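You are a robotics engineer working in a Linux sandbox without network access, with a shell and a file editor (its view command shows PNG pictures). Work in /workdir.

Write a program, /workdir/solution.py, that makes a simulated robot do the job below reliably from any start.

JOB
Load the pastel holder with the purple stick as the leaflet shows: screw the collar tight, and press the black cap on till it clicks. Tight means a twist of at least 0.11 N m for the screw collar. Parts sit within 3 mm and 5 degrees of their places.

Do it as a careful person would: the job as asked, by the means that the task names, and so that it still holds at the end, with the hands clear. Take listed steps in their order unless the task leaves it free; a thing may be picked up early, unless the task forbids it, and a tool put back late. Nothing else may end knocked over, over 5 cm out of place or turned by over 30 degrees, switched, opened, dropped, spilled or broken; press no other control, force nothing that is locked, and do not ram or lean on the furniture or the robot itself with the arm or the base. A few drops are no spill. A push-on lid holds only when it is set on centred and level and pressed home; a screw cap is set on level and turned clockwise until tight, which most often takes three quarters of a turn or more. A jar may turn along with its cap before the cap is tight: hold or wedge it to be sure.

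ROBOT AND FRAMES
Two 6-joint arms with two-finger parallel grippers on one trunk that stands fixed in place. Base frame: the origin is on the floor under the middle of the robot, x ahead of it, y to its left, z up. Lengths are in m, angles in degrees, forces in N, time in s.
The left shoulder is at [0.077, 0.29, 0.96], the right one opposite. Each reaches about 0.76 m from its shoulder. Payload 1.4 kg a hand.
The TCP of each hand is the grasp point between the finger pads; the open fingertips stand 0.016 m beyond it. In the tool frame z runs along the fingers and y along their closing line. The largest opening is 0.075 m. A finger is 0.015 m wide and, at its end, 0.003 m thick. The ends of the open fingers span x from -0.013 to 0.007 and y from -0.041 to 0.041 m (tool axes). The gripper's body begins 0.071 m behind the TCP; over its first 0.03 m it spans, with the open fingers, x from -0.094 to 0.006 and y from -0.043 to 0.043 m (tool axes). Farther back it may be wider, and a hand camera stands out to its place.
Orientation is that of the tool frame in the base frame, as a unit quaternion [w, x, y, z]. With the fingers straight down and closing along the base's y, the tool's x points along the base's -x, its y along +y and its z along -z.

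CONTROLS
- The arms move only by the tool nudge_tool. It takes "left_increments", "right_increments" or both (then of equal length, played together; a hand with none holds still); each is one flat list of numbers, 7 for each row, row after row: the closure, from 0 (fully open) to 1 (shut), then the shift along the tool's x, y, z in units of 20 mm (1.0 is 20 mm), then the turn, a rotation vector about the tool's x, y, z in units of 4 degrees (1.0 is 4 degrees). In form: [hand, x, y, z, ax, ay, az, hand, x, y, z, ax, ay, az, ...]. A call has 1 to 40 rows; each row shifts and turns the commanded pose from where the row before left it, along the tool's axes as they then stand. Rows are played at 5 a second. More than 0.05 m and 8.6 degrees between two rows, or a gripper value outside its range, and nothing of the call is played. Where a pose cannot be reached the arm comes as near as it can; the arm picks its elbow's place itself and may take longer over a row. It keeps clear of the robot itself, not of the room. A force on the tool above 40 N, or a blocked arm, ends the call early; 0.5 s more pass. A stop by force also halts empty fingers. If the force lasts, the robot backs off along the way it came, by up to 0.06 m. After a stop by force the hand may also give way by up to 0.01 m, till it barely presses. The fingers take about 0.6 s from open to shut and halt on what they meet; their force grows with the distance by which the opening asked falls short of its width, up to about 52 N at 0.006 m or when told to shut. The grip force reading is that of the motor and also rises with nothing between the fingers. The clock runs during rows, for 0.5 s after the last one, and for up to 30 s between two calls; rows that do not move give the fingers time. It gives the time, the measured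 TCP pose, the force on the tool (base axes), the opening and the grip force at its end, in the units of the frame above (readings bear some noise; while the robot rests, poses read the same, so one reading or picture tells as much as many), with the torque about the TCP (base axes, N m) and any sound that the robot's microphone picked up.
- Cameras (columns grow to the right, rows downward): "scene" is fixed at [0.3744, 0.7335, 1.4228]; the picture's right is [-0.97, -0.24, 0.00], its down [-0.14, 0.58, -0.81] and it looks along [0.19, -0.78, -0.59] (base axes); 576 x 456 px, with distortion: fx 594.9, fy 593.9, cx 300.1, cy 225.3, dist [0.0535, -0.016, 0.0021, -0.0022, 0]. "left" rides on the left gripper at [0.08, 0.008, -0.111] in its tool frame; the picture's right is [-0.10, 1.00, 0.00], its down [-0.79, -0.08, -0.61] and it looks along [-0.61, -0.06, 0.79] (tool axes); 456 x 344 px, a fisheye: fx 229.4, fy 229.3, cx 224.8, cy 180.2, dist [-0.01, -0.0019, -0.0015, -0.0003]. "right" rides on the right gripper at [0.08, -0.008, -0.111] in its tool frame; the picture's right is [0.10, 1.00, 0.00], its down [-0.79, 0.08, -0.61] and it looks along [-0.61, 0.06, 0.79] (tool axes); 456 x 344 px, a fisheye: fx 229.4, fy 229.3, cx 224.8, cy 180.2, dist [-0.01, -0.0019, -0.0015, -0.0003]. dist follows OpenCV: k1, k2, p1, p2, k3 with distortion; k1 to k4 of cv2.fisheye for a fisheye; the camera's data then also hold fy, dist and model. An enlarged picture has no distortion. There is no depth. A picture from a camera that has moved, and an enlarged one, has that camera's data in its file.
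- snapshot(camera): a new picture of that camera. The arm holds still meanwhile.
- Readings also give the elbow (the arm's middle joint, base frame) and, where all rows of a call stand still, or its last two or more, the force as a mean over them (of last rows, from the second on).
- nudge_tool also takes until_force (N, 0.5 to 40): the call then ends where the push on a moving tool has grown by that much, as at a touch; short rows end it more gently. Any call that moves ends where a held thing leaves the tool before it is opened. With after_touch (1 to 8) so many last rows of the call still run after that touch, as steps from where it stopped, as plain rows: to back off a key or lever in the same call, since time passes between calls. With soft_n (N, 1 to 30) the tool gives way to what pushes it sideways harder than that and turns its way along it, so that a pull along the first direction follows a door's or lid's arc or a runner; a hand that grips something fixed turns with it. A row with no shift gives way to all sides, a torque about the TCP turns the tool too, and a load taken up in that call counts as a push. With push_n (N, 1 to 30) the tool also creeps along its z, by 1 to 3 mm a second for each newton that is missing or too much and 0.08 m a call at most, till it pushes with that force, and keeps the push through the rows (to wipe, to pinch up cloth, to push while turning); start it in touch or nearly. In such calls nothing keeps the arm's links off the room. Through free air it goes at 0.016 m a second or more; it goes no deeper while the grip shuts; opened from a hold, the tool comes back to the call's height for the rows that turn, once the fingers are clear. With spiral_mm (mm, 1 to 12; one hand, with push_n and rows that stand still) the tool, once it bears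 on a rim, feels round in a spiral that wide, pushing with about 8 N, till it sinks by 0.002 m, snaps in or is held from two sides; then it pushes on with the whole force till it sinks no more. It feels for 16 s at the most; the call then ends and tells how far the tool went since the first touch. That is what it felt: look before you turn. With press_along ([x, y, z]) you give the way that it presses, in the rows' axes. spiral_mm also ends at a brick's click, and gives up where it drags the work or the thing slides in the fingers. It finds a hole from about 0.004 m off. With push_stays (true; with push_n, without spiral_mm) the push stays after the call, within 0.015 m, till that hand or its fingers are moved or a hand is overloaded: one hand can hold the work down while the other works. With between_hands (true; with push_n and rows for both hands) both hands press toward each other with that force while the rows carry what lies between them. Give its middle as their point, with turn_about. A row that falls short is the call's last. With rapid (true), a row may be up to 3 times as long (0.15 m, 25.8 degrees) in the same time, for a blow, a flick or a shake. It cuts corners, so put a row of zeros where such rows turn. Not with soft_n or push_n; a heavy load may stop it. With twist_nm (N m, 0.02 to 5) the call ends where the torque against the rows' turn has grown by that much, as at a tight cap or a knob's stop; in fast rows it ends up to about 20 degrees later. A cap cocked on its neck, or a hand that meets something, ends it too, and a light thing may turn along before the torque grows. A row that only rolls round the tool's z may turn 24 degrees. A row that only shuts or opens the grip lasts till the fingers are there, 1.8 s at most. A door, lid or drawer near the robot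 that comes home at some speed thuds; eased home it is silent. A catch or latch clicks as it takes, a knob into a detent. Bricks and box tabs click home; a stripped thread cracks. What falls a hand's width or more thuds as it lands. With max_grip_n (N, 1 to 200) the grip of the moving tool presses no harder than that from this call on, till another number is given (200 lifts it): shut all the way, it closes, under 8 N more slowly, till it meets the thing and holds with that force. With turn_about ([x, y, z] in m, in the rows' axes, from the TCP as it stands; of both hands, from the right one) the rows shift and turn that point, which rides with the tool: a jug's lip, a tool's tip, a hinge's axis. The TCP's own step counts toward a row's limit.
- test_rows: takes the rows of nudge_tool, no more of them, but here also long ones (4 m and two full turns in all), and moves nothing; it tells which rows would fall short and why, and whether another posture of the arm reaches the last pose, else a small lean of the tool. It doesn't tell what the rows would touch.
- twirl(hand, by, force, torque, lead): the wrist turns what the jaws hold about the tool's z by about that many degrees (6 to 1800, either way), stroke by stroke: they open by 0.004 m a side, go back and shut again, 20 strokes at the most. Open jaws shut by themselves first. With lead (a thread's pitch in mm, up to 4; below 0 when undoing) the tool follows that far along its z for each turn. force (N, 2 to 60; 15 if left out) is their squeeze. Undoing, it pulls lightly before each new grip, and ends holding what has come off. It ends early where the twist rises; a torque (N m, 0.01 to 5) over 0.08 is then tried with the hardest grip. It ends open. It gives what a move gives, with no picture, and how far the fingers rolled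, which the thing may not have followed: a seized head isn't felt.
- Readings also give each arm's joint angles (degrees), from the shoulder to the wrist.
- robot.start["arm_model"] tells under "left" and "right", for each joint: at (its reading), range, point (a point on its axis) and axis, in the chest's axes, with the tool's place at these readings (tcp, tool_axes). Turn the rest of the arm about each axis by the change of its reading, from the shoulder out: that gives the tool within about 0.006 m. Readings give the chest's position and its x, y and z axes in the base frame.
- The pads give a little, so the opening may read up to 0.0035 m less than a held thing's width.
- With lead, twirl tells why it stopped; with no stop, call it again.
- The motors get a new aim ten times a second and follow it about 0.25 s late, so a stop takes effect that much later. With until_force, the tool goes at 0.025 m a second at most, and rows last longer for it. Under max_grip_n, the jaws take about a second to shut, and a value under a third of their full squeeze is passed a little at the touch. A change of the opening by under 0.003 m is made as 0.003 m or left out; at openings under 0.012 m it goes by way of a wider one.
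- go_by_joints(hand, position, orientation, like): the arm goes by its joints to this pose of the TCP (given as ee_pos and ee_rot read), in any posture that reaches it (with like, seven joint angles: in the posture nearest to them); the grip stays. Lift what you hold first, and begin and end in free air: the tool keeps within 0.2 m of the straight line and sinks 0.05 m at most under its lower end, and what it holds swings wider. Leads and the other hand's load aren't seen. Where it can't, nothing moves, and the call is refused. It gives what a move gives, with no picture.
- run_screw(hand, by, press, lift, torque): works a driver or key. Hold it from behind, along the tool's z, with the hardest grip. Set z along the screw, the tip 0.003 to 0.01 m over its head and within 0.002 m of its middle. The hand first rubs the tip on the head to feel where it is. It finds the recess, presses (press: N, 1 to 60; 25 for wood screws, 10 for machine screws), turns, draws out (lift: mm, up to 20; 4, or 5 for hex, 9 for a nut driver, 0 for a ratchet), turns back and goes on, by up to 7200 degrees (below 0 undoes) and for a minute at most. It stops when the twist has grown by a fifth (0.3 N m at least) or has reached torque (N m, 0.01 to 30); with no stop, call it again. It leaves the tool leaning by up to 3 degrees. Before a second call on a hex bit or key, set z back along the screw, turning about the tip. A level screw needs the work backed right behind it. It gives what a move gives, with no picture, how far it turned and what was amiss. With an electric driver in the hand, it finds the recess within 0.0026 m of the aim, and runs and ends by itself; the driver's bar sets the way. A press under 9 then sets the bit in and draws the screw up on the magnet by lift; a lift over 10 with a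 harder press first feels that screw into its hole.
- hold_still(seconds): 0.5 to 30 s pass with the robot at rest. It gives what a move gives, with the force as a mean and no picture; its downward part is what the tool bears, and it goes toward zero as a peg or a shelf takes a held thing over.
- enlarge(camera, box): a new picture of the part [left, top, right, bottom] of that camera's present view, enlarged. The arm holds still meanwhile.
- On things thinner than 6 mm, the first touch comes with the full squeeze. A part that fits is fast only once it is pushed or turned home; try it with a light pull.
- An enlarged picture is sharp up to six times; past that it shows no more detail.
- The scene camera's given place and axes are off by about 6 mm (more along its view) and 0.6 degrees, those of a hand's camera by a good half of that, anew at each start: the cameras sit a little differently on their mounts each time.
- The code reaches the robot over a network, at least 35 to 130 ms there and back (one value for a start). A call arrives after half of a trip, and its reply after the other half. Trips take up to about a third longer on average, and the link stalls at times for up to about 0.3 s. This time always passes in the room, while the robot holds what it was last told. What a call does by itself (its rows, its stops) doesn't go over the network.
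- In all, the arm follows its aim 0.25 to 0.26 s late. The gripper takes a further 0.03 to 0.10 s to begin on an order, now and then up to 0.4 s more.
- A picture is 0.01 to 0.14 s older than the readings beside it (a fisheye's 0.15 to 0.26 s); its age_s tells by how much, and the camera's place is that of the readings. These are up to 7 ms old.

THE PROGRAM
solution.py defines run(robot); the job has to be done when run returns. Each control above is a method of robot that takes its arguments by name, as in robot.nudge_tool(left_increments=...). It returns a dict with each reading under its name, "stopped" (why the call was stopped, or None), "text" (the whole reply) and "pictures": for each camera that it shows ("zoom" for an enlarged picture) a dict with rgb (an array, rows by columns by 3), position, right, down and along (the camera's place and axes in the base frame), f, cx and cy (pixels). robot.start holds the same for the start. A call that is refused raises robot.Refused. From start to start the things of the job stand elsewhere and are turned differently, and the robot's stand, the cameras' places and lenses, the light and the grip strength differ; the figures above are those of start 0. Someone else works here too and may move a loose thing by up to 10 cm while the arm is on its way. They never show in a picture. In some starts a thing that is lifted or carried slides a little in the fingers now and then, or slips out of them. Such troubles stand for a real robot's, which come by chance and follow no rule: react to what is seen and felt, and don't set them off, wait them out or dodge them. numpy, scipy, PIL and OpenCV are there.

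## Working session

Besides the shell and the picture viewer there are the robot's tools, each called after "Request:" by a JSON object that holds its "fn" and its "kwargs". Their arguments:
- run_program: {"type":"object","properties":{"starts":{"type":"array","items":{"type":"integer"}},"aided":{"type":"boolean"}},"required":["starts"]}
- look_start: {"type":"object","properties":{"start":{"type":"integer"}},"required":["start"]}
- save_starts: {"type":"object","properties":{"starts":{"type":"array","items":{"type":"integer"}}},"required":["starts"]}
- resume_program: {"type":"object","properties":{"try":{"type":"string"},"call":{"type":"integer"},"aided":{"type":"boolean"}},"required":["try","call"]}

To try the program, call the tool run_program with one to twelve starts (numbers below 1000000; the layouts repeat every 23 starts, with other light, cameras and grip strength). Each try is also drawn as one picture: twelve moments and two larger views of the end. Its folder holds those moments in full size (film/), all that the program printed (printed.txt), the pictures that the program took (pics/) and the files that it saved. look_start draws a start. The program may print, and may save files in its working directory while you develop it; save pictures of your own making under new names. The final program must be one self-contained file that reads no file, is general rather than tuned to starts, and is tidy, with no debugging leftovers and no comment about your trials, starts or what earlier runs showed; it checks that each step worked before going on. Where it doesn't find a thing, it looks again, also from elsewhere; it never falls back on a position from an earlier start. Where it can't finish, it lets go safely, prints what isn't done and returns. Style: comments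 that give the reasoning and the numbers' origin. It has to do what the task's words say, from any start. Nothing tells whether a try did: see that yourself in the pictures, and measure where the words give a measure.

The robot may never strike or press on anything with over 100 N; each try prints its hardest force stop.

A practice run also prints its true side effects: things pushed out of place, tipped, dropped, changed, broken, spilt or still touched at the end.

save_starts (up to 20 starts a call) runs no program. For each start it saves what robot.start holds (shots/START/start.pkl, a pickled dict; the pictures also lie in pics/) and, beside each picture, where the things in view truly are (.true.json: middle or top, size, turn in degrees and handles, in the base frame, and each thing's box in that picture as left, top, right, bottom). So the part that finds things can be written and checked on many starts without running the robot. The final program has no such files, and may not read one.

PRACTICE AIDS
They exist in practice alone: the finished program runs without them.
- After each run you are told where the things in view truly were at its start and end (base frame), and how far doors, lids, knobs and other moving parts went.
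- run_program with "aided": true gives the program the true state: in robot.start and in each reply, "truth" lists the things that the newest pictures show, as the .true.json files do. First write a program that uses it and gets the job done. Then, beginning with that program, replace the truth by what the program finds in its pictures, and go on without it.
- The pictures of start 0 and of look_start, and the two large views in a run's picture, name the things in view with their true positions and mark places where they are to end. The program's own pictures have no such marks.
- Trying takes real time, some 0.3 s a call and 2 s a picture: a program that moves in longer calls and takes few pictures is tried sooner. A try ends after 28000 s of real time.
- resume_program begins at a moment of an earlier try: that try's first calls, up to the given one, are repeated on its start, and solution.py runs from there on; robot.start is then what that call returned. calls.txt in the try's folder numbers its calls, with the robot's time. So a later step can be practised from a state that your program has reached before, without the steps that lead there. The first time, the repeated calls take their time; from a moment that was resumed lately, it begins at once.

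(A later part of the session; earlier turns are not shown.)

Request:
{"fn": "run_program", "kwargs": {"starts": [0], "aided": true}}

```text
start 0: the program crashed; ended at 21 s after 139 calls; force stops 0; side effects: none; picture: runs/031_start0/film.png
truly, at the start (base frame, m): collet middle [0.523, 0.067, 0.762], turned -34.0 degrees; purple pastel stick middle [0.651, 0.21, 0.775], turned -68.0 degrees; screw collar middle [0.517, -0.136, 0.76], turned -56.0 degrees; holder cap middle [0.482, -0.055, 0.762], turned -81.0 degrees; orange pastel stick middle [0.587, 0.175, 0.775], turned -90.0 degrees; holder barrel middle [0.617, 0.1, 0.8], turned -90.0 degrees; loading board middle [0.587, 0.1, 0.76], turned -90.0 degrees; teal pastel stick middle [0.587, 0.275, 0.775], turned -90.0 degrees
truly, at the end (base frame, m): collet middle [0.523, 0.067, 0.762], turned -34.0 degrees; purple pastel stick middle [0.651, 0.21, 0.775], turned -68.0 degrees; screw collar middle [0.517, -0.136, 0.76], turned -56.0 degrees; holder cap middle [0.482, -0.055, 0.762], turned -81.0 degrees; holder barrel middle [0.617, 0.1, 0.8], turned -90.0 degrees; loading board middle [0.587, 0.1, 0.76], turned -90.0 degrees; orange pastel stick middle [0.587, 0.175, 0.775], turned -90.0 degrees; teal pastel stick middle [0.587, 0.275, 0.775], turned -90.0 degrees; holder leaflet middle [0.842, 0.121, 0.873], turned -98.0 degrees
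Traceback (most recent call last):
  File "solution.py", line 9, in run
    go(R,pose(tool_axes(h*DEG,l*DEG),np.array(p)))
    ~~^^^^^^^^^^^^^^^^^^^^^^^^^^^^^^^^^^^^^^^^^^^^
  File "solution.py", line 6, in go
    q=a.joints_for(T); a.play_joints(list(np.linspace(a.read_joints(),q,14)[1:])+[q])
                                          ~~~~~~~~~~~^^^^^^^^^^^^^^^^^^^^^^
TypeError: unsupported operand type(s) for -: 'NoneType' and 'float'
```

```bash
cd /workdir; cat runs/031*/log.txt | cut -c1-700
```

```text
{'stopped': None, 'text': 'left hand would fall short: row 34, 35, 36, 37 (row 34: the arm would meet the other arm; short by 0.014 m and 1.0 degrees; another posture of the arm reaches the last pose)', 'left hand would fall short': 'row 34, 35, 36, 37 (row 34: the arm would meet the other arm; short by 0.014 m and 1.0 degrees; another posture of the arm reaches the last pose)', 'pictures': {}}
{'stopped': None, 'text': 'every row is in reach', 'every row is in reach': '', 'pictures': {}}
{'stopped': None, 'text': 'every row is in reach', 'every row is in reach': '', 'pictures': {}}
{'stopped': None, 'text': 'every row is in reach', 'every row is in reach': '', 'pictures': {}}
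{'stopped': None, 'text': 'every row is in reach', 'every row is in reach': '', 'pictures': {}}
{'stopped': None, 'text': 'every row is in reach', 'every row is in reach': '', 'pictures': {}}
{'stopped': None, 'text': 'every row is in reach', 'every row is in reach': '', 'pictures': {}}
{'stopped': None, 'text': 'left hand would fall short: row 27, 28, 29, 30, 31, 32, 33, 34, 35, 36, 37, 38, 39, 40 (row 27: the arm would meet the other arm; short by 0.005 m and 1.0 degrees; no clear posture reaches the last pose from here; it does with the tool turned by [-1.0, -8.0, 12.0] degrees about the base axes)', 'left hand would fall short': 'row 27, 28, 29, 30, 31, 32, 33, 34, 35, 36, 37, 38, 39, 40 (row 27: the arm would meet the other arm; short by 0.005 m and 1.0 degrees; no clear posture reaches the last pose from here; it does with the tool turned by [-1.0, -8.0, 12.0] degrees about the base axes)', 'pictures': {}}
```

```bash
cd /workdir; ls; ls src dev runs | head -150; wc -l src/*
```

```text
dev
pics
runs
shots
solution.py
src
start0
dev:
__pycache__
aid.py
dbg.py
ed.py
full.py
kin.py
list.py
mont.py
out
poses.pkl
rig.py
scr.py
sol_full.py
src_v1
sv.py
t1.py
t10.py
t11.py
t12.py
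t13.py
t14.py
t15.py
t16.py
t17.py
t18.py
t19.py
t2.py
t20.py
t21.py
t22.py
t23.py
t24.py
t25.py
t26.py
t27.py
t28.py
t29.py
t3.py
t30.py
t31.py
t32.py
t33.py
t34.py
t35.py
t36.py
t37.py
t38.py
t39.py
t4.py
t40.py
t5.py
t50.py
t51.py
t52.py
t6.py
t7.py
t8.py
t9.py
vis.py

runs:
002_start1
004_start1
005_start1
006_start21
006_start3
007_start22
008_start22
008_start8
009_start3
010_start3
011_start3
012_start3
013_start3
014_start3
015_start3
016_start3
017_start3
018_start3
019_start3
020_start3
021_start3
022_start3
023_start0
023_start1
023_start10
023_start11
023_start2
023_start3
023_start4
023_start5
023_start6
023_start7
023_start8
023_start9
024_start12
024_start13
024_start14
024_start15
024_start16
024_start17
024_start18
024_start19
024_start20
024_start21
024_start22
025_start12
025_start15
025_start3
025_start6
026_start12
026_start15
026_start3
026_start38
026_start41
026_start6
027_start15
028_start15
028_start3
029_start15
029_start3
030_start0
030_start1
030_start12
030_start16
030_start18
030_start21
030_start3
030_start4
030_start5
030_start6
030_start8
030_start9
031_start0

src:
a_geom.py
b_shapes.py
c_vision.py
c_vision2.py
d_arm.py
e_plan.py
f_room.py
g_job.py
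   105 src/a_geom.py
   175 src/b_shapes.py
   312 src/c_vision.py
   199 src/c_vision2.py
   448 src/d_arm.py
   132 src/e_plan.py
   274 src/f_room.py
   410 src/g_job.py
  2055 total
```

```bash
cd /workdir; cat src/a_geom* src/b_shapes*
```

```text
import cv2
import numpy as np
from scipy.linalg import block_diag
from scipy.spatial import ConvexHull
from scipy.spatial.transform import Rotation

MM = 1e-3
DEG = np.pi / 180
UP = np.array([0.0, 0.0, 1.0])


class Trouble(Exception):
    """A step cannot be finished."""


# ---------------------------------------------------------------- geometry

def norm(v):
    return float(np.linalg.norm(v))


def unit(v):
    v = np.asarray(v, float)
    return v / (np.linalg.norm(v, axis=-1, keepdims=True) + 1e-12)


def flat(v):
    """The horizontal part of a vector."""
    return np.array([v[0], v[1], 0.0])


def angle(a, b):
    return float(np.arccos(np.clip(unit(a) @ unit(b), -1, 1)))


def rot(vector):
    return cv2.Rodrigues(np.array(vector, float))[0]


def rotvec(R):
    v = np.array([R[2, 1] - R[1, 2], R[0, 2] - R[2, 0], R[1, 0] - R[0, 1]]) / 2
    sine, cosine = norm(v), (np.trace(R) - 1) / 2
    if cosine < -0.9:
        return Rotation.from_matrix(R).as_rotvec()
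    return v * (np.arctan2(sine, cosine) / sine if sine > 1e-9 else 1.0)


def swing(a, b):
    """The shortest rotation from direction a to direction b."""
    axis = np.cross(a, b)
    if norm(axis) < 1e-9:
        axis = np.cross(a, [0.6, 0.8, 0.1])
    return rot(unit(axis) * angle(a, b))


def pose(R, p):
    T = np.eye(4)
    T[:3, :3], T[:3, 3] = R, p
    return T


def inverse(T):
    return pose(T[:3, :3].T, -T[:3, :3].T @ T[:3, 3])


def apply(T, points):
    return np.asarray(points, float) @ T[:3, :3].T + T[:3, 3]


def shifted(T, shift):
    return pose(T[:3, :3], T[:3, 3] + shift)


def turned(T, R, about):
    return pose(R, about - R @ about) @ T


def twisted(T, twist):
    """T shifted by twist[:3] and turned about its own origin by twist[3:] (base axes)."""
    return pose(rot(twist[3:]) @ T[:3, :3], T[:3, 3] + twist[:3])


def twist_between(A, B):
    return np.r_[B[:3, 3] - A[:3, 3], rotvec(B[:3, :3] @ A[:3, :3].T)]


def spread(shift, turn):
    """Covariance of a twist from the standard deviations of its shift and its turn."""
    return np.diag(np.r_[np.ones(3) * shift, np.ones(3) * turn] ** 2)


def tool_axes(heading, lean, roll=0.0):
    """Fingers down, then leaned toward the heading; the camera is on the low side."""
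    return (rot([0, 0, heading]) @ rot([0, -lean, 0]) @ np.diag([-1.0, 1.0, -1.0])
            @ rot([0, 0, roll]))


def azimuth(v):
    return float(np.arctan2(v[1], v[0]))


def level(heading):
    return np.array([np.cos(heading), np.sin(heading), 0.0])


# ---------------------------------------------------------------- shapes

class Convex:
    """A convex solid, for what it hides and what it touches."""

    def __init__(self, corners):
        self.corners = np.array(corners, float)
        self.planes = np.unique(ConvexHull(self.corners).equations.round(6), axis=0)
        on = np.abs(self.corners @ self.planes[:, :3].T + self.planes[:, 3]) < 0.02 * MM
        self.skin = np.vstack([np.linspace(a, b, 2 + int(norm(a - b) / (12 * MM)))
                               for i, a in enumerate(self.corners) for j, b in enumerate(self.corners[:i])
                               if (on[i] & on[j]).sum() >= 2])

    def hides(self, points, eye):
        """Which of the sight lines from the points to the eye pass through it."""
        out = points @ self.planes[:, :3].T + self.planes[:, 3]
        rate = unit(eye - points) @ self.planes[:, :3].T
        at = -out / np.where(np.abs(rate) < 1e-9, 1e-9, rate)
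        enter = np.where(rate < 0, at, 0.0).max(1)
        leave = np.where(rate >= 0, at, np.inf).min(1)
        return np.minimum(leave, np.linalg.norm(eye - points, axis=1)) - np.maximum(enter, 0) > 0.3 * MM

    def gap(self, points):
        """A lower bound of each point's distance from it."""
        return (points @ self.planes[:, :3].T + self.planes[:, 3]).max(-1)


def box(x, y, z):
    """A box from its limits in mm."""
    return Convex([(a * MM, b * MM, c * MM) for a in x for b in y for c in z])


class Turned:
    """A solid of revolution about z; in mm, with its origin in the middle.

    tubes: (inner radius, outer radius, from, to); rings: (radius, height) of the edges that show.
    """

    def __init__(self, name, tubes, rings):
        self.name = name
        self.tubes = np.array(tubes, float) * MM
        self.rings = np.array(rings, float) * MM
        self.radius = self.tubes[:, 1].max()
        self.half = self.tubes[:, 3].max()
        rims = {(r, h) for _, r, low, high in self.tubes for h in (low, high) if high - low > 3 * MM or abs(h) == self.half}
        self.skin = np.array([r * level(a) + h * UP for r, h in sorted(rims) for a in np.radians(range(0, 360, 30))])

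    def hides(self, points, eye):
        d = unit(eye - points)
        a = d[:, 0] ** 2 + d[:, 1] ** 2 + 1e-12
        middle = -(points[:, 0] * d[:, 0] + points[:, 1] * d[:, 1]) / a
        nearest = ((points[:, :2] + middle[:, None] * d[:, :2]) ** 2).sum(1)
        dz = np.where(np.abs(d[:, 2]) < 1e-9, 1e-9, d[:, 2])
        hidden = np.zeros(len(points), bool)
        skin = 0.1 * MM  # so that the solid's own edges are not hidden by it
        for inner, outer, low, high in self.tubes:
            ends = np.stack([(low + skin - points[:, 2]) / dz, (high - skin - points[:, 2]) / dz])
            first, last = np.maximum(ends.min(0), 0), ends.max(0)
            through = []
            for r in (outer - skin, inner + skin if inner else 0.0):
                chord = np.sqrt(np.maximum(r * r - nearest, 0) / a)
                through.append(np.maximum(np.minimum(last, middle + chord) - np.maximum(first, middle - chord), 0))
            hidden |= through[0] - through[1] > 0.05 * MM
        return hidden

    def gap(self, points):
        r, z = np.hypot(points[..., :1], points[..., 1:2]), points[..., 2:]
        out = np.maximum(r - self.tubes[:, 1], 0)
        beyond = np.maximum(np.maximum(self.tubes[:, 2] - z, z - self.tubes[:, 3]), 0)
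        return np.hypot(out, beyond).min(-1)

    def edges(self, eye):
        """Points on the rings and on the walls' outlines, with their tangents."""
        points, tangents = [], []
        for r, h in self.rings:
            a = np.linspace(0, 2 * np.pi, int(2 * np.pi * r / (1.5 * MM)), endpoint=False)
            points.append(np.stack([r * np.cos(a), r * np.sin(a), h + 0 * a], 1))
            tangents.append(np.stack([-np.sin(a), np.cos(a), 0 * a], 1))
        for _, r, low, high in self.tubes:
            if r < np.hypot(eye[0], eye[1]) and high - low > 3 * MM:
                h = np.arange(low + 1.2 * MM, high - 1.0 * MM, 1.0 * MM)
                for side in (-1, 1):
                    rim = r * level(azimuth(eye) + side * np.arccos(r / np.hypot(eye[0], eye[1])))
                    points.append(rim + h[:, None] * UP)
                    tangents.append(np.tile(UP, (len(h), 1)))
        return np.vstack(points), np.vstack(tangents)


# The parts' sizes were measured in enlarged pictures. Each has z up as it sits in the holder.
BARREL = Turned('barrel', [(0, 12, -52.5, 32.5), (0, 13, 32.5, 36.5), (10.4, 13, 36.5, 44),
                           (10.4, 13.3, 44, 51.5), (11.4, 12.9, 51.5, 52.5)],
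                [(12.9, 52.5), (10.3, 51.5), (13, 32.5)])
COLLET = Turned('collet', [(0, 9.2, -14, -13.2), (0, 10, -13.2, -11), (7.5, 10, -11, 13), (8.5, 10, 13, 14)],
                [(10, 14), (8.5, 14), (7.5, 13), (10, -13.2), (9.2, -14)])
STICK = Turned('purple stick', [(0, 7, -27.5, 27.5)], [(7, 27.2), (7, -27.2)])
COLLAR = Turned('collar', [(13.8, 17, -15.5, 4.5), (7.7, 17, 4.5, 8.5), (7.7, 10.5, 8.5, 15.5)],
                [(17, -15.5), (13.8, -15.5), (17, 8.5), (10.5, 8.5), (10.5, 15.5), (7.7, 15.5)])
CAP = Turned('cap', [(12, 13.9, -18, -17), (10.8, 13.9, -17, 15), (0, 13.9, 15, 16.7), (0, 12.6, 16.7, 18)],
             [(13.9, -18), (10.8, -17), (13.9, 16.7), (12.6, 18)])

# The board and what is fixed on it, from the middle of its top.
TABLE_Z = 0.740
BOARD_Z = 0.748
BOARD_HALF = np.array([0.11, 0.22])
BOARD = box((-110, 110), (-220, 220), (-8, 0))
BLOCK = box((-5, 65), (-35, 35), (0, 32))
RACK = box((-20, 20), (50, 200), (0, 18))
SOCKET = np.array([0.030, 0.0, 0.0])
RACK_STICKS = np.array([[0.0, 0.075, 0.0275], [0.0, 0.175, 0.0275]])
# The leaflet leans back from its foot; it is made 40 mm wider here, as its ends are found less well.
LEAFLET = Convex(np.array([(x, y, z) for y in (-230, 230) for x, z in ((0, 0), (120, 265), (195, 0))]) * MM)

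# The hand in the tool frame, as the other hand's camera shows it; a finger's inner face is at y = 0.
FINGER_TIP = Convex(np.array([(7, 0, 16), (-4, 0, 16), (7, 2.5, 16), (-4, 2.5, 16),
                              (7, 0, -18), (-33, 0, -18), (7, 8, -18), (-33, 7, -18)]) * MM)
FINGER_ROOT = Convex(np.array([(7, 0, -18), (-33, 0, -18), (7, 8, -18), (-33, 7, -18), (7, 0, -61), (7, 27, -61),
                               (7, 27, -50), (-94, 0, -49), (-94, 0, -61), (-94, 14, -61)]) * MM)
HAND = [box((-94, 7), (-46, 46), (-84, -61)), box((-75, -13), (-31, 31), (-200, -84)),
        box((-14, 100), (-21, 21), (-132, -100))]  # the fingers' rails, the motors, the camera on its stalk
FOREARM = box((-40, 40), (-40, 40), (-40, 300))


class Thing:
    """A shape at a pose."""

    def __init__(self, shape, T):
        self.shape, self.T = shape, T

    @property
    def at(self):
        return self.T[:3, 3]

    @property
    def axis(self):
        return self.T[:3, 2]

    @property
    def skin(self):
        return apply(self.T, self.shape.skin)

    def end(self, side):
        """The middle of a turned thing's upper (+1) or lower (-1) end."""
        return self.at + side * self.shape.half * self.axis

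    def moved(self, T):
        return Thing(self.shape, T @ self.T)

    def hides(self, points, eye):
        back = inverse(self.T)
        return self.shape.hides(apply(back, points), apply(back, eye))

    def gap(self, points):
        return self.shape.gap(apply(inverse(self.T), points))


def standing(shape, at, axis=UP):
    return Thing(shape, pose(swing(UP, axis), at))


def hand_solids(opening, T=np.eye(4)):
    sides = [T @ pose(np.diag([1.0, s, 1.0]), [0, s * opening / 2, 0]) for s in (1, -1)]
    return [Thing(shape, S) for shape in (FINGER_TIP, FINGER_ROOT) for S in sides] + [Thing(s, T) for s in HAND]


def clearance(poses, solids, obstacles):
    """For each pose (n x 4 x 4) of the solids, their least distance from the table and the obstacles."""
    R, p = poses[:, :3, :3], poses[:, None, :3, 3]
    points = np.vstack([s.skin for s in solids]) @ R.transpose(0, 2, 1) + p
    gaps = points[..., 2].min(1) - TABLE_Z
    for obstacle in obstacles:
        gaps = np.minimum(gaps, obstacle.gap(points).min(1))
        if isinstance(obstacle.shape, Turned):  # slim enough to pass between the solids' edges
            local = (obstacle.skin - p) @ R
            gaps = np.minimum(gaps, np.min([s.gap(local).min(1) for s in solids], 0))
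    return gaps
```

```bash
cd /workdir; cat src/c_vision.py src/c_vision2.py
```

```text
# ---------------------------------------------------------------- pictures

class View:
    """One picture, with the best knowledge of where its camera was."""

    def __init__(self, picture):
        self.rgb = np.array(picture['rgb'], np.float32)
        u, _, v = np.linalg.svd(np.array([picture['right'], picture['down'], picture['along']], float).T)
        self.given = pose(u @ v, picture['position'])
        self.T = self.given.copy()
        self.cov = spread(1 * MM, 0.2 * DEG)
        self.focal = np.array([picture['f'], picture.get('fy', picture['f'])], float)
        self.centre = np.array([picture['cx'], picture['cy']], float) - 0.5  # pixels' middles are at halves
        self.model, self.dist = picture.get('model'), picture.get('dist')
        self.size = np.array(self.rgb.shape[1::-1])
        self.smooth = cv2.GaussianBlur(self.rgb, (0, 0), 0.7 if self.model else 1.0)
        self.screens = []

    @property
    def eye(self):
        return self.T[:3, 3]

    def tint(self, gains):
        self.rgb, self.smooth = self.rgb * gains, self.smooth * gains

    def project(self, points):
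        X = (np.asarray(points, float) - self.eye) @ self.T[:3, :3]
        k = self.dist
        if self.model == 'fisheye':
            r = np.hypot(X[..., 0], X[..., 1]) + 1e-12
            t = np.arctan2(r, X[..., 2])
            n = X[..., :2] * (t * np.polyval([k[3], k[2], k[1], k[0], 1], t * t) / r)[..., None]
        else:
            n = X[..., :2] / np.maximum(X[..., 2:], 1e-3)
            if self.model:
                x, y = n[..., 0], n[..., 1]
                r2 = np.minimum(x * x + y * y, 1.0)
                gain = np.polyval([k[4], k[1], k[0], 1], r2)
                n = np.stack([x * gain + 2 * k[2] * x * y + k[3] * (r2 + 2 * x * x),
                              y * gain + k[2] * (r2 + 2 * y * y) + 2 * k[3] * x * y], -1)
        return n * self.focal + self.centre

    def slopes(self, points):
        """Pixels per metre along each base axis, for each point."""
        uv = self.project(points)
        return uv, np.stack([(self.project(points + 1e-5 * e) - uv) / 1e-5 for e in np.eye(3)], -1)

    def inside(self, uv, margin=2):
        return ((uv > margin) & (uv < self.size - 1 - margin)).all(-1)

    def sees(self, points, others=()):
        seen = self.inside(self.project(points))
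        for thing in (*self.screens, *others):
            seen &= ~thing.hides(points, self.eye)
        return seen

    def sample(self, uv, image=None):
        uv = np.asarray(uv, np.float32)
        return cv2.remap(self.smooth if image is None else image, uv[..., 0], uv[..., 1],
                         cv2.INTER_LINEAR, borderMode=cv2.BORDER_REPLICATE)


def chroma(rgb):
    """The logarithms of red and of blue over green; they stay the same in a shadow."""
    return np.log((rgb[..., ::2] + 8) / (rgb[..., 1:2] + 8))


# In a picture without a colour cast. Grey lies at 0.35 on the way from mat to wood, and 0.16 beside it.
MAT = np.array([-0.17, -0.10])
MAT_TO_WOOD = np.array([0.30, -0.13])


def woodiness(rgb):
    """0 for the mat's colour, 1 for the wood's."""
    return (chroma(rgb) - MAT) @ MAT_TO_WOOD / (MAT_TO_WOOD @ MAT_TO_WOOD)


def blueness(rgb):
    """0 for mat, wood and their blends; more for grey, and far more for purple."""
    return (chroma(rgb) - MAT) @ unit(MAT_TO_WOOD[::-1] * [-1, 1])


def grid(xs, ys, z):
    return np.stack(np.meshgrid(xs, ys, [z], indexing='ij'), -1)[:, :, 0]


def white_balance(view):
    """Gains that give the mat, the greenest wide thing on the table, its usual colour; None if too little shows."""
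    points = grid(np.arange(0.25, 0.75, 0.01), np.arange(-0.4, 0.4, 0.01), TABLE_Z).reshape(-1, 3)
    colours = view.sample(view.project(points)[None])[0][view.sees(points)]
    hues = chroma(colours[colours[:, 1] > 70])
    if len(hues) < 300:
        return None
    red, blue = np.exp(MAT - np.median(hues[hues[:, 0] < np.quantile(hues[:, 0], 0.1) + 0.09], 0))
    return np.array([red, 1, blue], np.float32)


def any_step(inner, outer):
    """Strength of any change of colour, as a share of the brightness there."""
    return np.linalg.norm(inner - outer, axis=-1) / (np.linalg.norm(inner + outer, axis=-1) / 2 + 60)


def wood_step(inner, outer):
    """Strength of a change from the board (more red than green) to the mat (more green than red)."""
    return ((inner[..., 0] - inner[..., 1]) - (outer[..., 0] - outer[..., 1])) / 60


def dark_step(inner, outer):
    """Strength of a change from a black finger to anything brighter."""
    return (outer - inner).sum(-1) / 400 * (inner.sum(-1) < 330)


class Outline:
    """Model edges in one view, each with the picture's edge strength across it."""

    def __init__(self, view, points, tangents, reach, step=any_step, outward=None):
        self.view, self.points = view, points
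        uv, slopes = view.slopes(points)
        along = unit(np.einsum('nij,nj->ni', slopes, tangents))
        across = along[:, ::-1] * [1, -1]
        if outward is not None:
            across *= np.sign(np.einsum('ni,nij,nj->n', across, slopes, outward))[:, None]
        self.uv, self.across = uv, across
        self.pull = np.einsum('ni,nij->nj', across, slopes)
        self.offsets = np.arange(-np.ceil(reach), np.ceil(reach) + 0.1, 0.5)
        wide = np.arange(self.offsets[0] - 3, self.offsets[-1] + 3.1, 0.5)
        line = uv[:, None] + wide[:, None] * across[:, None]
        colour = sum(view.sample(line + s * along[:, None]) for s in (-1.5, 0, 1.5)) / 3
        self.strength = np.maximum(step(colour[:, 4:-8], colour[:, 8:-4]), 0) * view.inside(line[:, 6:-6])
        if step is wood_step:
            inner, outer = colour[:, :-12], colour[:, 12:]
            self.strength *= (woodiness(inner) > 0.5) & (woodiness(outer) < 0.33) & (outer.sum(-1) > 90)
        g = self.strength
        self.peaks = np.zeros(g.shape, bool)
        self.peaks[:, 1:-1] = (g[:, 1:-1] > g[:, :-2]) & (g[:, 1:-1] >= g[:, 2:]) & (g[:, 1:-1] > 0.025)

    def match(self, expected, sigma):
        """For each point the likeliest edge near its expected offset: (offset, weight)."""
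        merit = self.peaks * np.minimum(self.strength / 0.12, 1) ** 0.7 * (1 + np.minimum(self.strength, 1))
        merit = merit / (1 + ((self.offsets - expected[:, None]) / sigma) ** 2) ** 2
        rows, best = np.arange(len(merit)), np.clip(merit.argmax(1), 1, merit.shape[1] - 2)
        a, b, c = (self.strength[rows, best + k] for k in (-1, 0, 1))
        fine = np.clip(0.5 * (a - c) / np.minimum(a - 2 * b + c, -1e-9), -0.5, 0.5)
        return self.offsets[best] + 0.5 * fine, np.minimum(merit[rows, best], 1)

    def rates(self, about):
        """Pixels across each edge per unit of a twist about that point."""
        return np.hstack([self.pull, np.cross(self.points - about, self.pull)])


def solve_edges(outlines, rates, residual0, prior_info, sigmas, noise=0.7):
    """The step x that lays the outlines on the pictures' edges; rates give pixels per unit of x.

    Returns the step, the information that the edges gave and each outline's share of matches.
    """
    x = np.zeros(len(residual0))
    for sigma in sigmas:
        info, pull, shares = np.zeros_like(prior_info), np.zeros(len(x)), []
        for outline, J in zip(outlines, rates):
            offset, weight = outline.match(J @ x, sigma)
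            scale = weight / max(noise, sigma / 2) ** 2
            info += J.T @ (J * scale[:, None])
            pull += J.T @ (scale * offset)
            shares.append(weight)
        x = np.linalg.solve(info + prior_info, pull - prior_info @ residual0)
    return x, info, shares


def board_edges(board, eye):
    """The board's outline against the mat: the foot of the sides that face the eye, else the top."""
    points, outward = [], []
    local_eye = apply(inverse(board), eye)
    for out in ([1, 0, 0], [-1, 0, 0], [0, 1, 0], [0, -1, 0]):
        out = np.array(out, float)
        middle, run = out * np.r_[BOARD_HALF, 0], np.abs(np.cross(out, UP)) * np.r_[BOARD_HALF, 0]
        if (local_eye - middle) @ out > 0:
            middle[2] = TABLE_Z - BOARD_Z
        count = int(norm(run) / (4 * MM))
        points.append(middle + np.linspace(-0.97, 0.97, count)[:, None] * run)
        outward.append(np.tile(out, (count, 1)))
    outward = np.vstack(outward) @ board[:3, :3].T
    return apply(board, np.vstack(points)), np.cross(outward, UP), outward


def finger_edges(T, opening):
    """The fingers' outlines as their own camera sees them (mm, measured from its pictures)."""
    lines = [((7, 1.9, 12), (7, 5.4, -8), (0, 1, 0), 14), ((7, 6.7, -14), (7, 17.7, -40), (0, 1, 0), 14),
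             ((7, 0.3, 13.2), (7, 1.3, 13.2), (0, 0, 1), 4), ((-11.5, 0, 11), (-33.2, 0, -20), (0, -1, 0), 14)]
    points, tangents, outward = [], [], []
    for side in (1, -1):
        for a, b, out, count in lines:
            a, b = (np.array([p[0] * MM, side * (p[1] * MM + opening / 2), p[2] * MM]) for p in (a, b))
            points.append(np.linspace(a, b, count))
            tangents.append(np.tile(unit(b - a), (count, 1)))
            outward.append(np.tile(np.multiply(out, [1, side, 1]), (count, 1)))
    return apply(T, np.vstack(points)), np.vstack(tangents) @ T[:3, :3].T, np.vstack(outward) @ T[:3, :3].T


def locate_camera(view, edges, step, reaches, things=(), screened=True):
    """Corrects view.T so that the known edges fit. Returns (information, number of matches)."""
    prior, prior_info = view.T.copy(), np.linalg.inv(view.cov)
    for reach in reaches:
        points, tangents, outward = edges(view.eye)
        seen = view.sees(points, things) if screened else view.inside(view.project(points))
        if seen.sum() < 10:
            return np.zeros((6, 6)), 0
        outline = Outline(view, points[seen], tangents[seen], reach, step, outward[seen])
        x, info, weights = solve_edges([outline], [-outline.rates(view.eye)], twist_between(prior, view.T),
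                                       prior_info, np.geomspace(reach, max(reach / 4, 1), 5))
        view.T = twisted(view.T, x)
    return info, int((weights[0] > 0.3).sum())


def shown_edges(view, thing, others):
    """The points on the thing's edges that this view shows, with their tangents."""
    points, tangents = thing.shape.edges(apply(inverse(thing.T), view.eye))
    points, tangents = apply(thing.T, points), tangents @ thing.T[:3, :3].T
    seen = view.sees(points, (thing, *(t for t in others if t is not thing)))
    return points[seen], tangents[seen]


class EdgeMaps:
    """A view's edge strength in eight directions, at a given grain (m a pixel), to slide outlines over."""

    def __init__(self, view, point, reach, grain=0.4 * MM):
        self.view = view
        self.scale = min(norm(point - view.eye) / view.focal[0] / grain, 1.0)
        self.reach = int(reach / norm(point - view.eye) * view.focal[0] * self.scale) + 1
        small = cv2.GaussianBlur(cv2.resize(view.rgb, None, fx=self.scale, fy=self.scale,
                                            interpolation=cv2.INTER_AREA), (0, 0), 0.7)
        gx, gy = (cv2.Sobel(small, -1, *d) / 4 / (np.linalg.norm(small, axis=2, keepdims=True) + 60)
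                  for d in ((1, 0), (0, 1)))
        g = [np.linalg.norm(np.cos(a) * gx + np.sin(a) * gy, axis=2) for a in np.arange(8) * np.pi / 8]
        self.maps = []
        for k in range(8):
            edge = np.maximum(g[k] - g[k - 4] - 0.01, 0).astype(np.float32)
            edge = cv2.GaussianBlur(edge / (edge + 0.06), (0, 0), 0.8)
            self.maps.append(np.pad(edge - cv2.blur(edge, (15, 15)), self.reach + 1))

    def scores(self, points, tangents):
        """The mean strength under these edges for each shift within reach."""
        uv, slopes = self.view.slopes(points)
        along = np.einsum('nij,nj->ni', slopes, tangents)
        kinds = np.round(np.arctan2(along[:, 0], -along[:, 1]) / (np.pi / 8)).astype(int) % 8
        side = 2 * self.reach + 1
        total = np.zeros((side, side), np.float32)
        for (u, v), k in zip(np.floor((uv + 0.5) * self.scale).astype(int), kinds):
            total += self.maps[k][v + 1:v + 1 + side, u + 1:u + 1 + side]
        return total / max(len(points), 30)

    def best(self, points, tangents):
        """The best score and its shift in the view's pixels; of like scores the nearer wins."""
        steps = np.arange(-self.reach, self.reach + 1)
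        scores = self.scores(points, tangents) * (1 - 0.2 * (steps ** 2 + steps[:, None] ** 2) / self.reach ** 2)
        v, u = np.unravel_index(scores.argmax(), scores.shape)
        return float(scores[v, u]), steps[[u, v]] / self.scale


def fit_things(views, things, cov, reach, others=()):
    """Moves the things (and, within their covariance, the cameras) till their edges fit in all views.

    cov is that of all the things' twists. They are first slid as a whole within reach (m).
    Returns for each thing its share of matched edge points.
    """
    movers = [*things, *views]
    priors = [m.T.copy() for m in movers]
    prior_info = np.linalg.inv(block_diag(cov, *[v.cov for v in views]))

    def sightings():
        for j, view in enumerate(views):
            for i, thing in enumerate(things):
                points, tangents = shown_edges(view, thing, (*things, *others))
                if len(points) >= 12:
                    yield i, j, points, tangents

    def spread_out(i, j, rates):
        J = np.zeros((len(rates(views[j].eye)), len(movers), 6))
        J[:, i], J[:, len(things) + j] = rates(things[i].at), -rates(views[j].eye)
        return J.reshape(len(J), -1)

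    def take(step):
        for m, twist in zip(movers, step.reshape(-1, 6)):
            m.T = twisted(m.T, twist)

    if reach:
        maps = [EdgeMaps(view, things[0].at, reach) for view in views]
        info, pull = prior_info.copy(), np.zeros(len(prior_info))
        for i, j, points, tangents in sightings():
            score, shift = maps[j].best(points, tangents)
            middle, slopes = points.mean(0), views[j].slopes(points.mean(0))[1]
            J = spread_out(i, j, lambda about: np.hstack([slopes, np.cross(middle - about, slopes)]))
            weight = (maps[j].scale * score / 0.3) ** 2
            info, pull = info + weight * J.T @ J, pull + weight * J.T @ shift
        take(np.linalg.solve(info, pull))
    for near in (1.5 * MM, 1.0 * MM, 0.7 * MM, 0.5 * MM, 0.4 * MM):
        seen = list(sightings())
        if not seen:
            return np.zeros(len(things))
        outlines, rates, owners = [], [], [i for i, *_ in seen]
        for k, (i, j, points, tangents) in enumerate(seen):
            pixels = max(near * views[j].focal[0] / norm(things[i].at - views[j].eye), 2.0)
            outlines.append(Outline(views[j], points, tangents, pixels))
            # Blur and light change a thing's apparent size by about 1 %, which must not be taken for depth.
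            swell = 0.01 * (outlines[-1].pull * (points - things[i].at)).sum(1)
            rates.append(np.hstack([spread_out(i, j, outlines[-1].rates), np.outer(swell, np.eye(len(seen))[k])]))
        wide = max(outline.offsets[-1] for outline in outlines)
        residual = np.concatenate([*(twist_between(p, m.T) for p, m in zip(priors, movers)), np.zeros(len(seen))])
        step, _, weights = solve_edges(outlines, rates, residual, block_diag(prior_info, np.eye(len(seen))),
                                       np.geomspace(wide / 1.5, max(wide / 4, 1.2), 5), noise=1.5)
        take(step[:len(prior_info)])
    return np.array([np.concatenate([[0.0]] + [w for w, i in zip(weights, owners) if i == k]).mean()
                     for k in range(len(things))])
# ---------------------------------------------------------------- finding things

CELL = 3 * MM
TABLE_X, TABLE_Y = np.arange(0.15, 0.95, CELL), np.arange(-0.65, 0.65, CELL)


def lay_pattern(plan, pattern, height):
    """Lays the pattern (a function of x and y about its middle) over a plan of the table.

    Returns the best score (1 at most) and the pattern's pose.
    """
    around = grid(*[np.arange(-0.27, 0.27 + CELL / 2, CELL)] * 2, 0)
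    best = -np.inf, None
    for yaw in np.radians(np.arange(-30, 31, 1.0)):
        weights = pattern(*np.moveaxis(around @ rot(yaw * UP), -1, 0)[:2])
        scores = cv2.filter2D(np.float32(plan), -1, np.float32(weights / np.abs(weights).sum()))
        i, k = np.unravel_index(scores.argmax(), scores.shape)
        if scores[i, k] > best[0]:
            best = scores[i, k], pose(rot(yaw * UP), [TABLE_X[i], TABLE_Y[k], height])
    return best


def find_board(view):
    """The board, by its colour: wood inside its outline, mat around it."""
    def pattern(x, y):
        out = np.maximum(np.abs(x) - BOARD_HALF[0], np.abs(y) - BOARD_HALF[1])
        return (out < 0) * np.where(out > -0.02, 1.0, 0.3) - ((out > 0) & (out < 0.02))

    cells = grid(TABLE_X, TABLE_Y, BOARD_Z)
    uv = view.project(cells)
    seen = view.sees(cells.reshape(-1, 3)).reshape(cells.shape[:2]) & (cells[..., 0] > 0.28)  # the floor is wood too
    return lay_pattern(np.clip(4 * woodiness(view.sample(uv)) - 1.6, -1, 1) * seen, pattern, BOARD_Z)


def plan_of(views, measure, height, things, region):
    """The mean of a measure of the pictures over the table's cells, at that height; near views count more.

    Only sight lines that pass the height and meet the table within the region count.
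    """
    cells = grid(TABLE_X, TABLE_Y, height)
    where = region(cells)
    points = cells[where]
    total, count = np.zeros(where.shape), np.full(where.shape, 0.4)
    for view in views:
        rays = points - view.eye
        seen = view.sees(points, things) & region(points + rays * (TABLE_Z - height) / rays[:, 2:])
        weight = seen * 0.3 / np.linalg.norm(rays, axis=1)
        total[where] += weight * view.sample(view.project(cells), np.float32(measure(view.smooth)))[where]
        count[where] += weight
    return total / count


def find_border(views, board, things, measure, near, far):
    """A line 0.42 m long, between these distances behind the board's middle, across which the measure rises."""
    def region(points):
        x, y, _ = np.moveaxis(apply(inverse(board), points), -1, 0)
        return (x > near) & (x < far) & (np.abs(y) < 0.35)

    plan = plan_of(views, lambda rgb: np.clip(measure(rgb), -1, 1), TABLE_Z, things, region)
    return lay_pattern(plan, lambda x, y: np.sign(x) * (np.abs(x) < 0.015) * (np.abs(y) < 0.21), TABLE_Z)


def paper(rgb):
    return blueness(rgb) / 0.06 - 1


def mat(rgb):
    return np.minimum((0.3 - woodiness(rgb)) / 0.15, (0.13 - blueness(rgb)) / 0.04)


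def likeness(shape, rgb):
    """How much each pixel looks like the part, from 0 to 1."""
    blue, light = blueness(rgb), rgb.mean(-1)
    if shape is STICK:
        return np.clip((blue - 0.3) / 0.2, 0, 1) * (woodiness(rgb) > -0.4)
    grey = np.clip(blue / 0.15, 0, 1) * (blue < 0.4)
    if shape is CAP:
        return np.clip((100 - light) / 40, 0, 1) * (0.5 + 0.5 * grey)
    # Metal has sharp lights and dark holes, unlike the smudges on the mat.
    contrast = cv2.morphologyEx(light, cv2.MORPH_GRADIENT, np.ones((9, 9))) / 100
    return grey * np.clip(contrast, 0.3, 1)


def blobs(views, shape, things, region):
    """Places, the likeliest first, where the views agree on a spot that looks like the part."""
    height = BOARD_Z + 0.012
    plan = np.float32(plan_of(views, lambda rgb: likeness(shape, rgb), height, things, region))
    scores = cv2.GaussianBlur(plan, (0, 0), 0.005 / CELL) - cv2.GaussianBlur(plan, (0, 0), 0.03 / CELL)
    peaks = np.argwhere((scores == cv2.dilate(scores, np.ones((15, 15)))) & (scores > 0.08))
    return sorted(((scores[i, k], np.array([TABLE_X[i], TABLE_Y[k], height])) for i, k in peaks), key=lambda b: -b[0])


# Ways in which a part may stand or lie: upright, upside down, level, and tipped over the board's edge.
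ATTITUDES = [(0.0, UP), (0.0, -UP)] + [(tip, np.cos(slant) * UP + np.sin(slant) * level(heading))
                                        for tip, slant, count in ((0, 90, 24), (1, 76, 24), (1, 104, 24),
                                                                  (1, 20, 8), (1, 160, 8))
                                        for slant in [slant * DEG] for heading in np.arange(count) * 2 * np.pi / count]


def resting(shape, point, axis, floor):
    """The part with that axis, its lowest point on the floor."""
    part = standing(shape, flat(point), axis)
    return part.moved(pose(np.eye(3), (floor - part.skin[:, 2].min()) * UP))


def evidence(views, part, others):
    """How many more of the part's edge points meet edges in the pictures than would by chance, and their share."""
    weights = [np.zeros(1)]
    for view in views:
        points, tangents = shown_edges(view, part, others)
        if len(points) >= 12:
            pixels = max(0.4 * MM * view.focal[0] / norm(part.at - view.eye), 1.5)
            weights.append(Outline(view, points, tangents, 2 * pixels).match(np.zeros(len(points)), pixels)[1])
    weights = np.concatenate(weights)
    return (weights - 0.35).sum(), weights.mean()


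def recognise(views, shapes, point, reach, floors, others):
    """The part and pose near the point that explain the pictures best: (evidence, share, part)."""
    ball = point + 0.04 * (np.array(list(np.ndindex(5, 5, 3))) / [2, 2, 4] - [1, 1, 0])
    for view in views:  # only what can hide the place need be tried
        view.screens = [s for s in (*view.screens, *others) if s.hides(ball, view.eye).any()]
    maps = [EdgeMaps(view, point, reach, 0.9 * MM) for view in views]
    guesses = []
    for shape in shapes:
        for tipped, axis in ATTITUDES:
            if len(floors) > 1 or not tipped:
                part = resting(shape, point, axis, np.mean(floors))
                score, info, pull = 0.0, np.diag([1e-3, 1e-3, 0.05]) / MM ** 2, np.zeros(3)
                for view, edge_maps in zip(views, maps):
                    points, tangents = shown_edges(view, part, ())
                    if len(points) >= 12:
                        strength, shift = edge_maps.best(points, tangents)
                        J = view.slopes(points.mean(0))[1] * edge_maps.scale
                        score += (strength - 0.06) * len(points)
                        info, pull = info + J.T @ J, pull + J.T @ shift * edge_maps.scale
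                guesses.append((score * (1 - 0.05 * tipped), shape, part.at + np.linalg.solve(info, pull), axis))
    guesses = sorted(guesses, key=lambda guess: -guess[0])[:5]
    # An end that is open looks much like one that is shut: the best guess is also tried end for end.
    guesses.append((*guesses[0][:3], -guesses[0][3]))
    found, cameras = [], [view.T for view in views]
    for _, shape, at, axis in guesses:
        part = standing(shape, at, axis)
        for _ in range(2):
            fit_things(views, [part], spread(3 * MM, 8 * DEG), 0.003)
        found.append((*evidence(views, part, ()), part, [view.T for view in views]))
        for view, T in zip(views, cameras):
            view.T = T
    *best, cameras = max(found, key=lambda f: f[0])
    for view, T in zip(views, cameras):
        view.T = T
    return best


def slit_vote(view, collet):
    """The collet's slits are dark lines in its upper half only; its gleams run along both halves."""
    turns = azimuth(apply(inverse(collet.T), view.eye)) + np.radians(np.arange(-66, 67, 3))
    valleys = []
    for half in (1, -1):
        points = apply(collet.T, [[COLLET.radius * level(a) + half * h * MM * UP for h in range(5, 12)] for a in turns])
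        light = np.log(view.sample(view.project(points)).mean(-1) + 15)
        seen = view.sees(points.reshape(-1, 3)).reshape(light.shape).all(1)
        depth = np.median(np.minimum(light[:-8], light[8:]) - light[4:-4], 1)
        valleys.append(np.where(seen[:-8] & seen[8:], np.maximum(depth, 0), np.nan))
    difference = np.nan_to_num(valleys[0] - valleys[1])
    return (difference.max() + difference.min()) / 0.3  # a slit is about 0.6 deep, all else under 0.1


def bore_vote(view, cap):
    """Seen from within 60 degrees of its axis, the cap's bore has under 0.04 of its wall's
    brightness, its top over 0.2.
    """
    end = np.sign((view.eye - cap.at) @ cap.axis)
    ring = np.array([level(a) for a in np.radians(range(0, 360, 10))])
    face = apply(cap.T, np.vstack([r * CAP.radius * ring for r in (0.2, 0.4, 0.6)]) + end * CAP.half * UP)
    wall = apply(cap.T, np.vstack([CAP.radius * ring + h * CAP.half * UP for h in (-0.6, -0.2, 0.2, 0.6)]))
    face, wall = face[view.sees(face)], wall[view.sees(wall, [cap])]
    if end * unit(view.eye - cap.end(end)) @ cap.axis < 0.5 or len(face) < 70 or len(wall) < 15:
        return 0.0
    face, wall = (view.sample(view.project(points)[None]).mean(-1) for points in (face, wall))
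    return end * np.log((np.quantile(face, 0.1) + 0.5) / (0.09 * np.median(wall))) / 0.6


def upright_vote(views, part):
    """Over 1 if the pictures show that the part has its ends as supposed, under -1 if the other way round."""
    vote = {COLLET: slit_vote, CAP: bore_vote}.get(part.shape)
    return sum(vote(view, part) for view in views) if vote else np.inf


def settle(views, part, reach):
    """Fits the part once more. If it stands or lies flat, the mat or the board gives its height."""
    upright, lying = abs(part.axis[2]) > np.cos(6 * DEG), abs(part.axis[2]) < np.sin(4 * DEG)
    axis = np.sign(part.axis[2]) * UP if upright else unit(flat(part.axis))
    rest = min((resting(part.shape, part.at, axis, floor) for floor in (TABLE_Z, BOARD_Z)),
               key=lambda rest: norm(rest.at - part.at))
    cov = spread([4 * MM, 4 * MM, 1 * MM], 2 * DEG)
    if (upright or lying) and norm(rest.at - part.at) < 4.5 * MM:
        part.T, cov = rest.T, spread([4 * MM, 4 * MM, 0.1 * MM], [0.1 * DEG, 0.1 * DEG, 3 * DEG])
    return fit_things(views, [part], cov, reach)[0]
```

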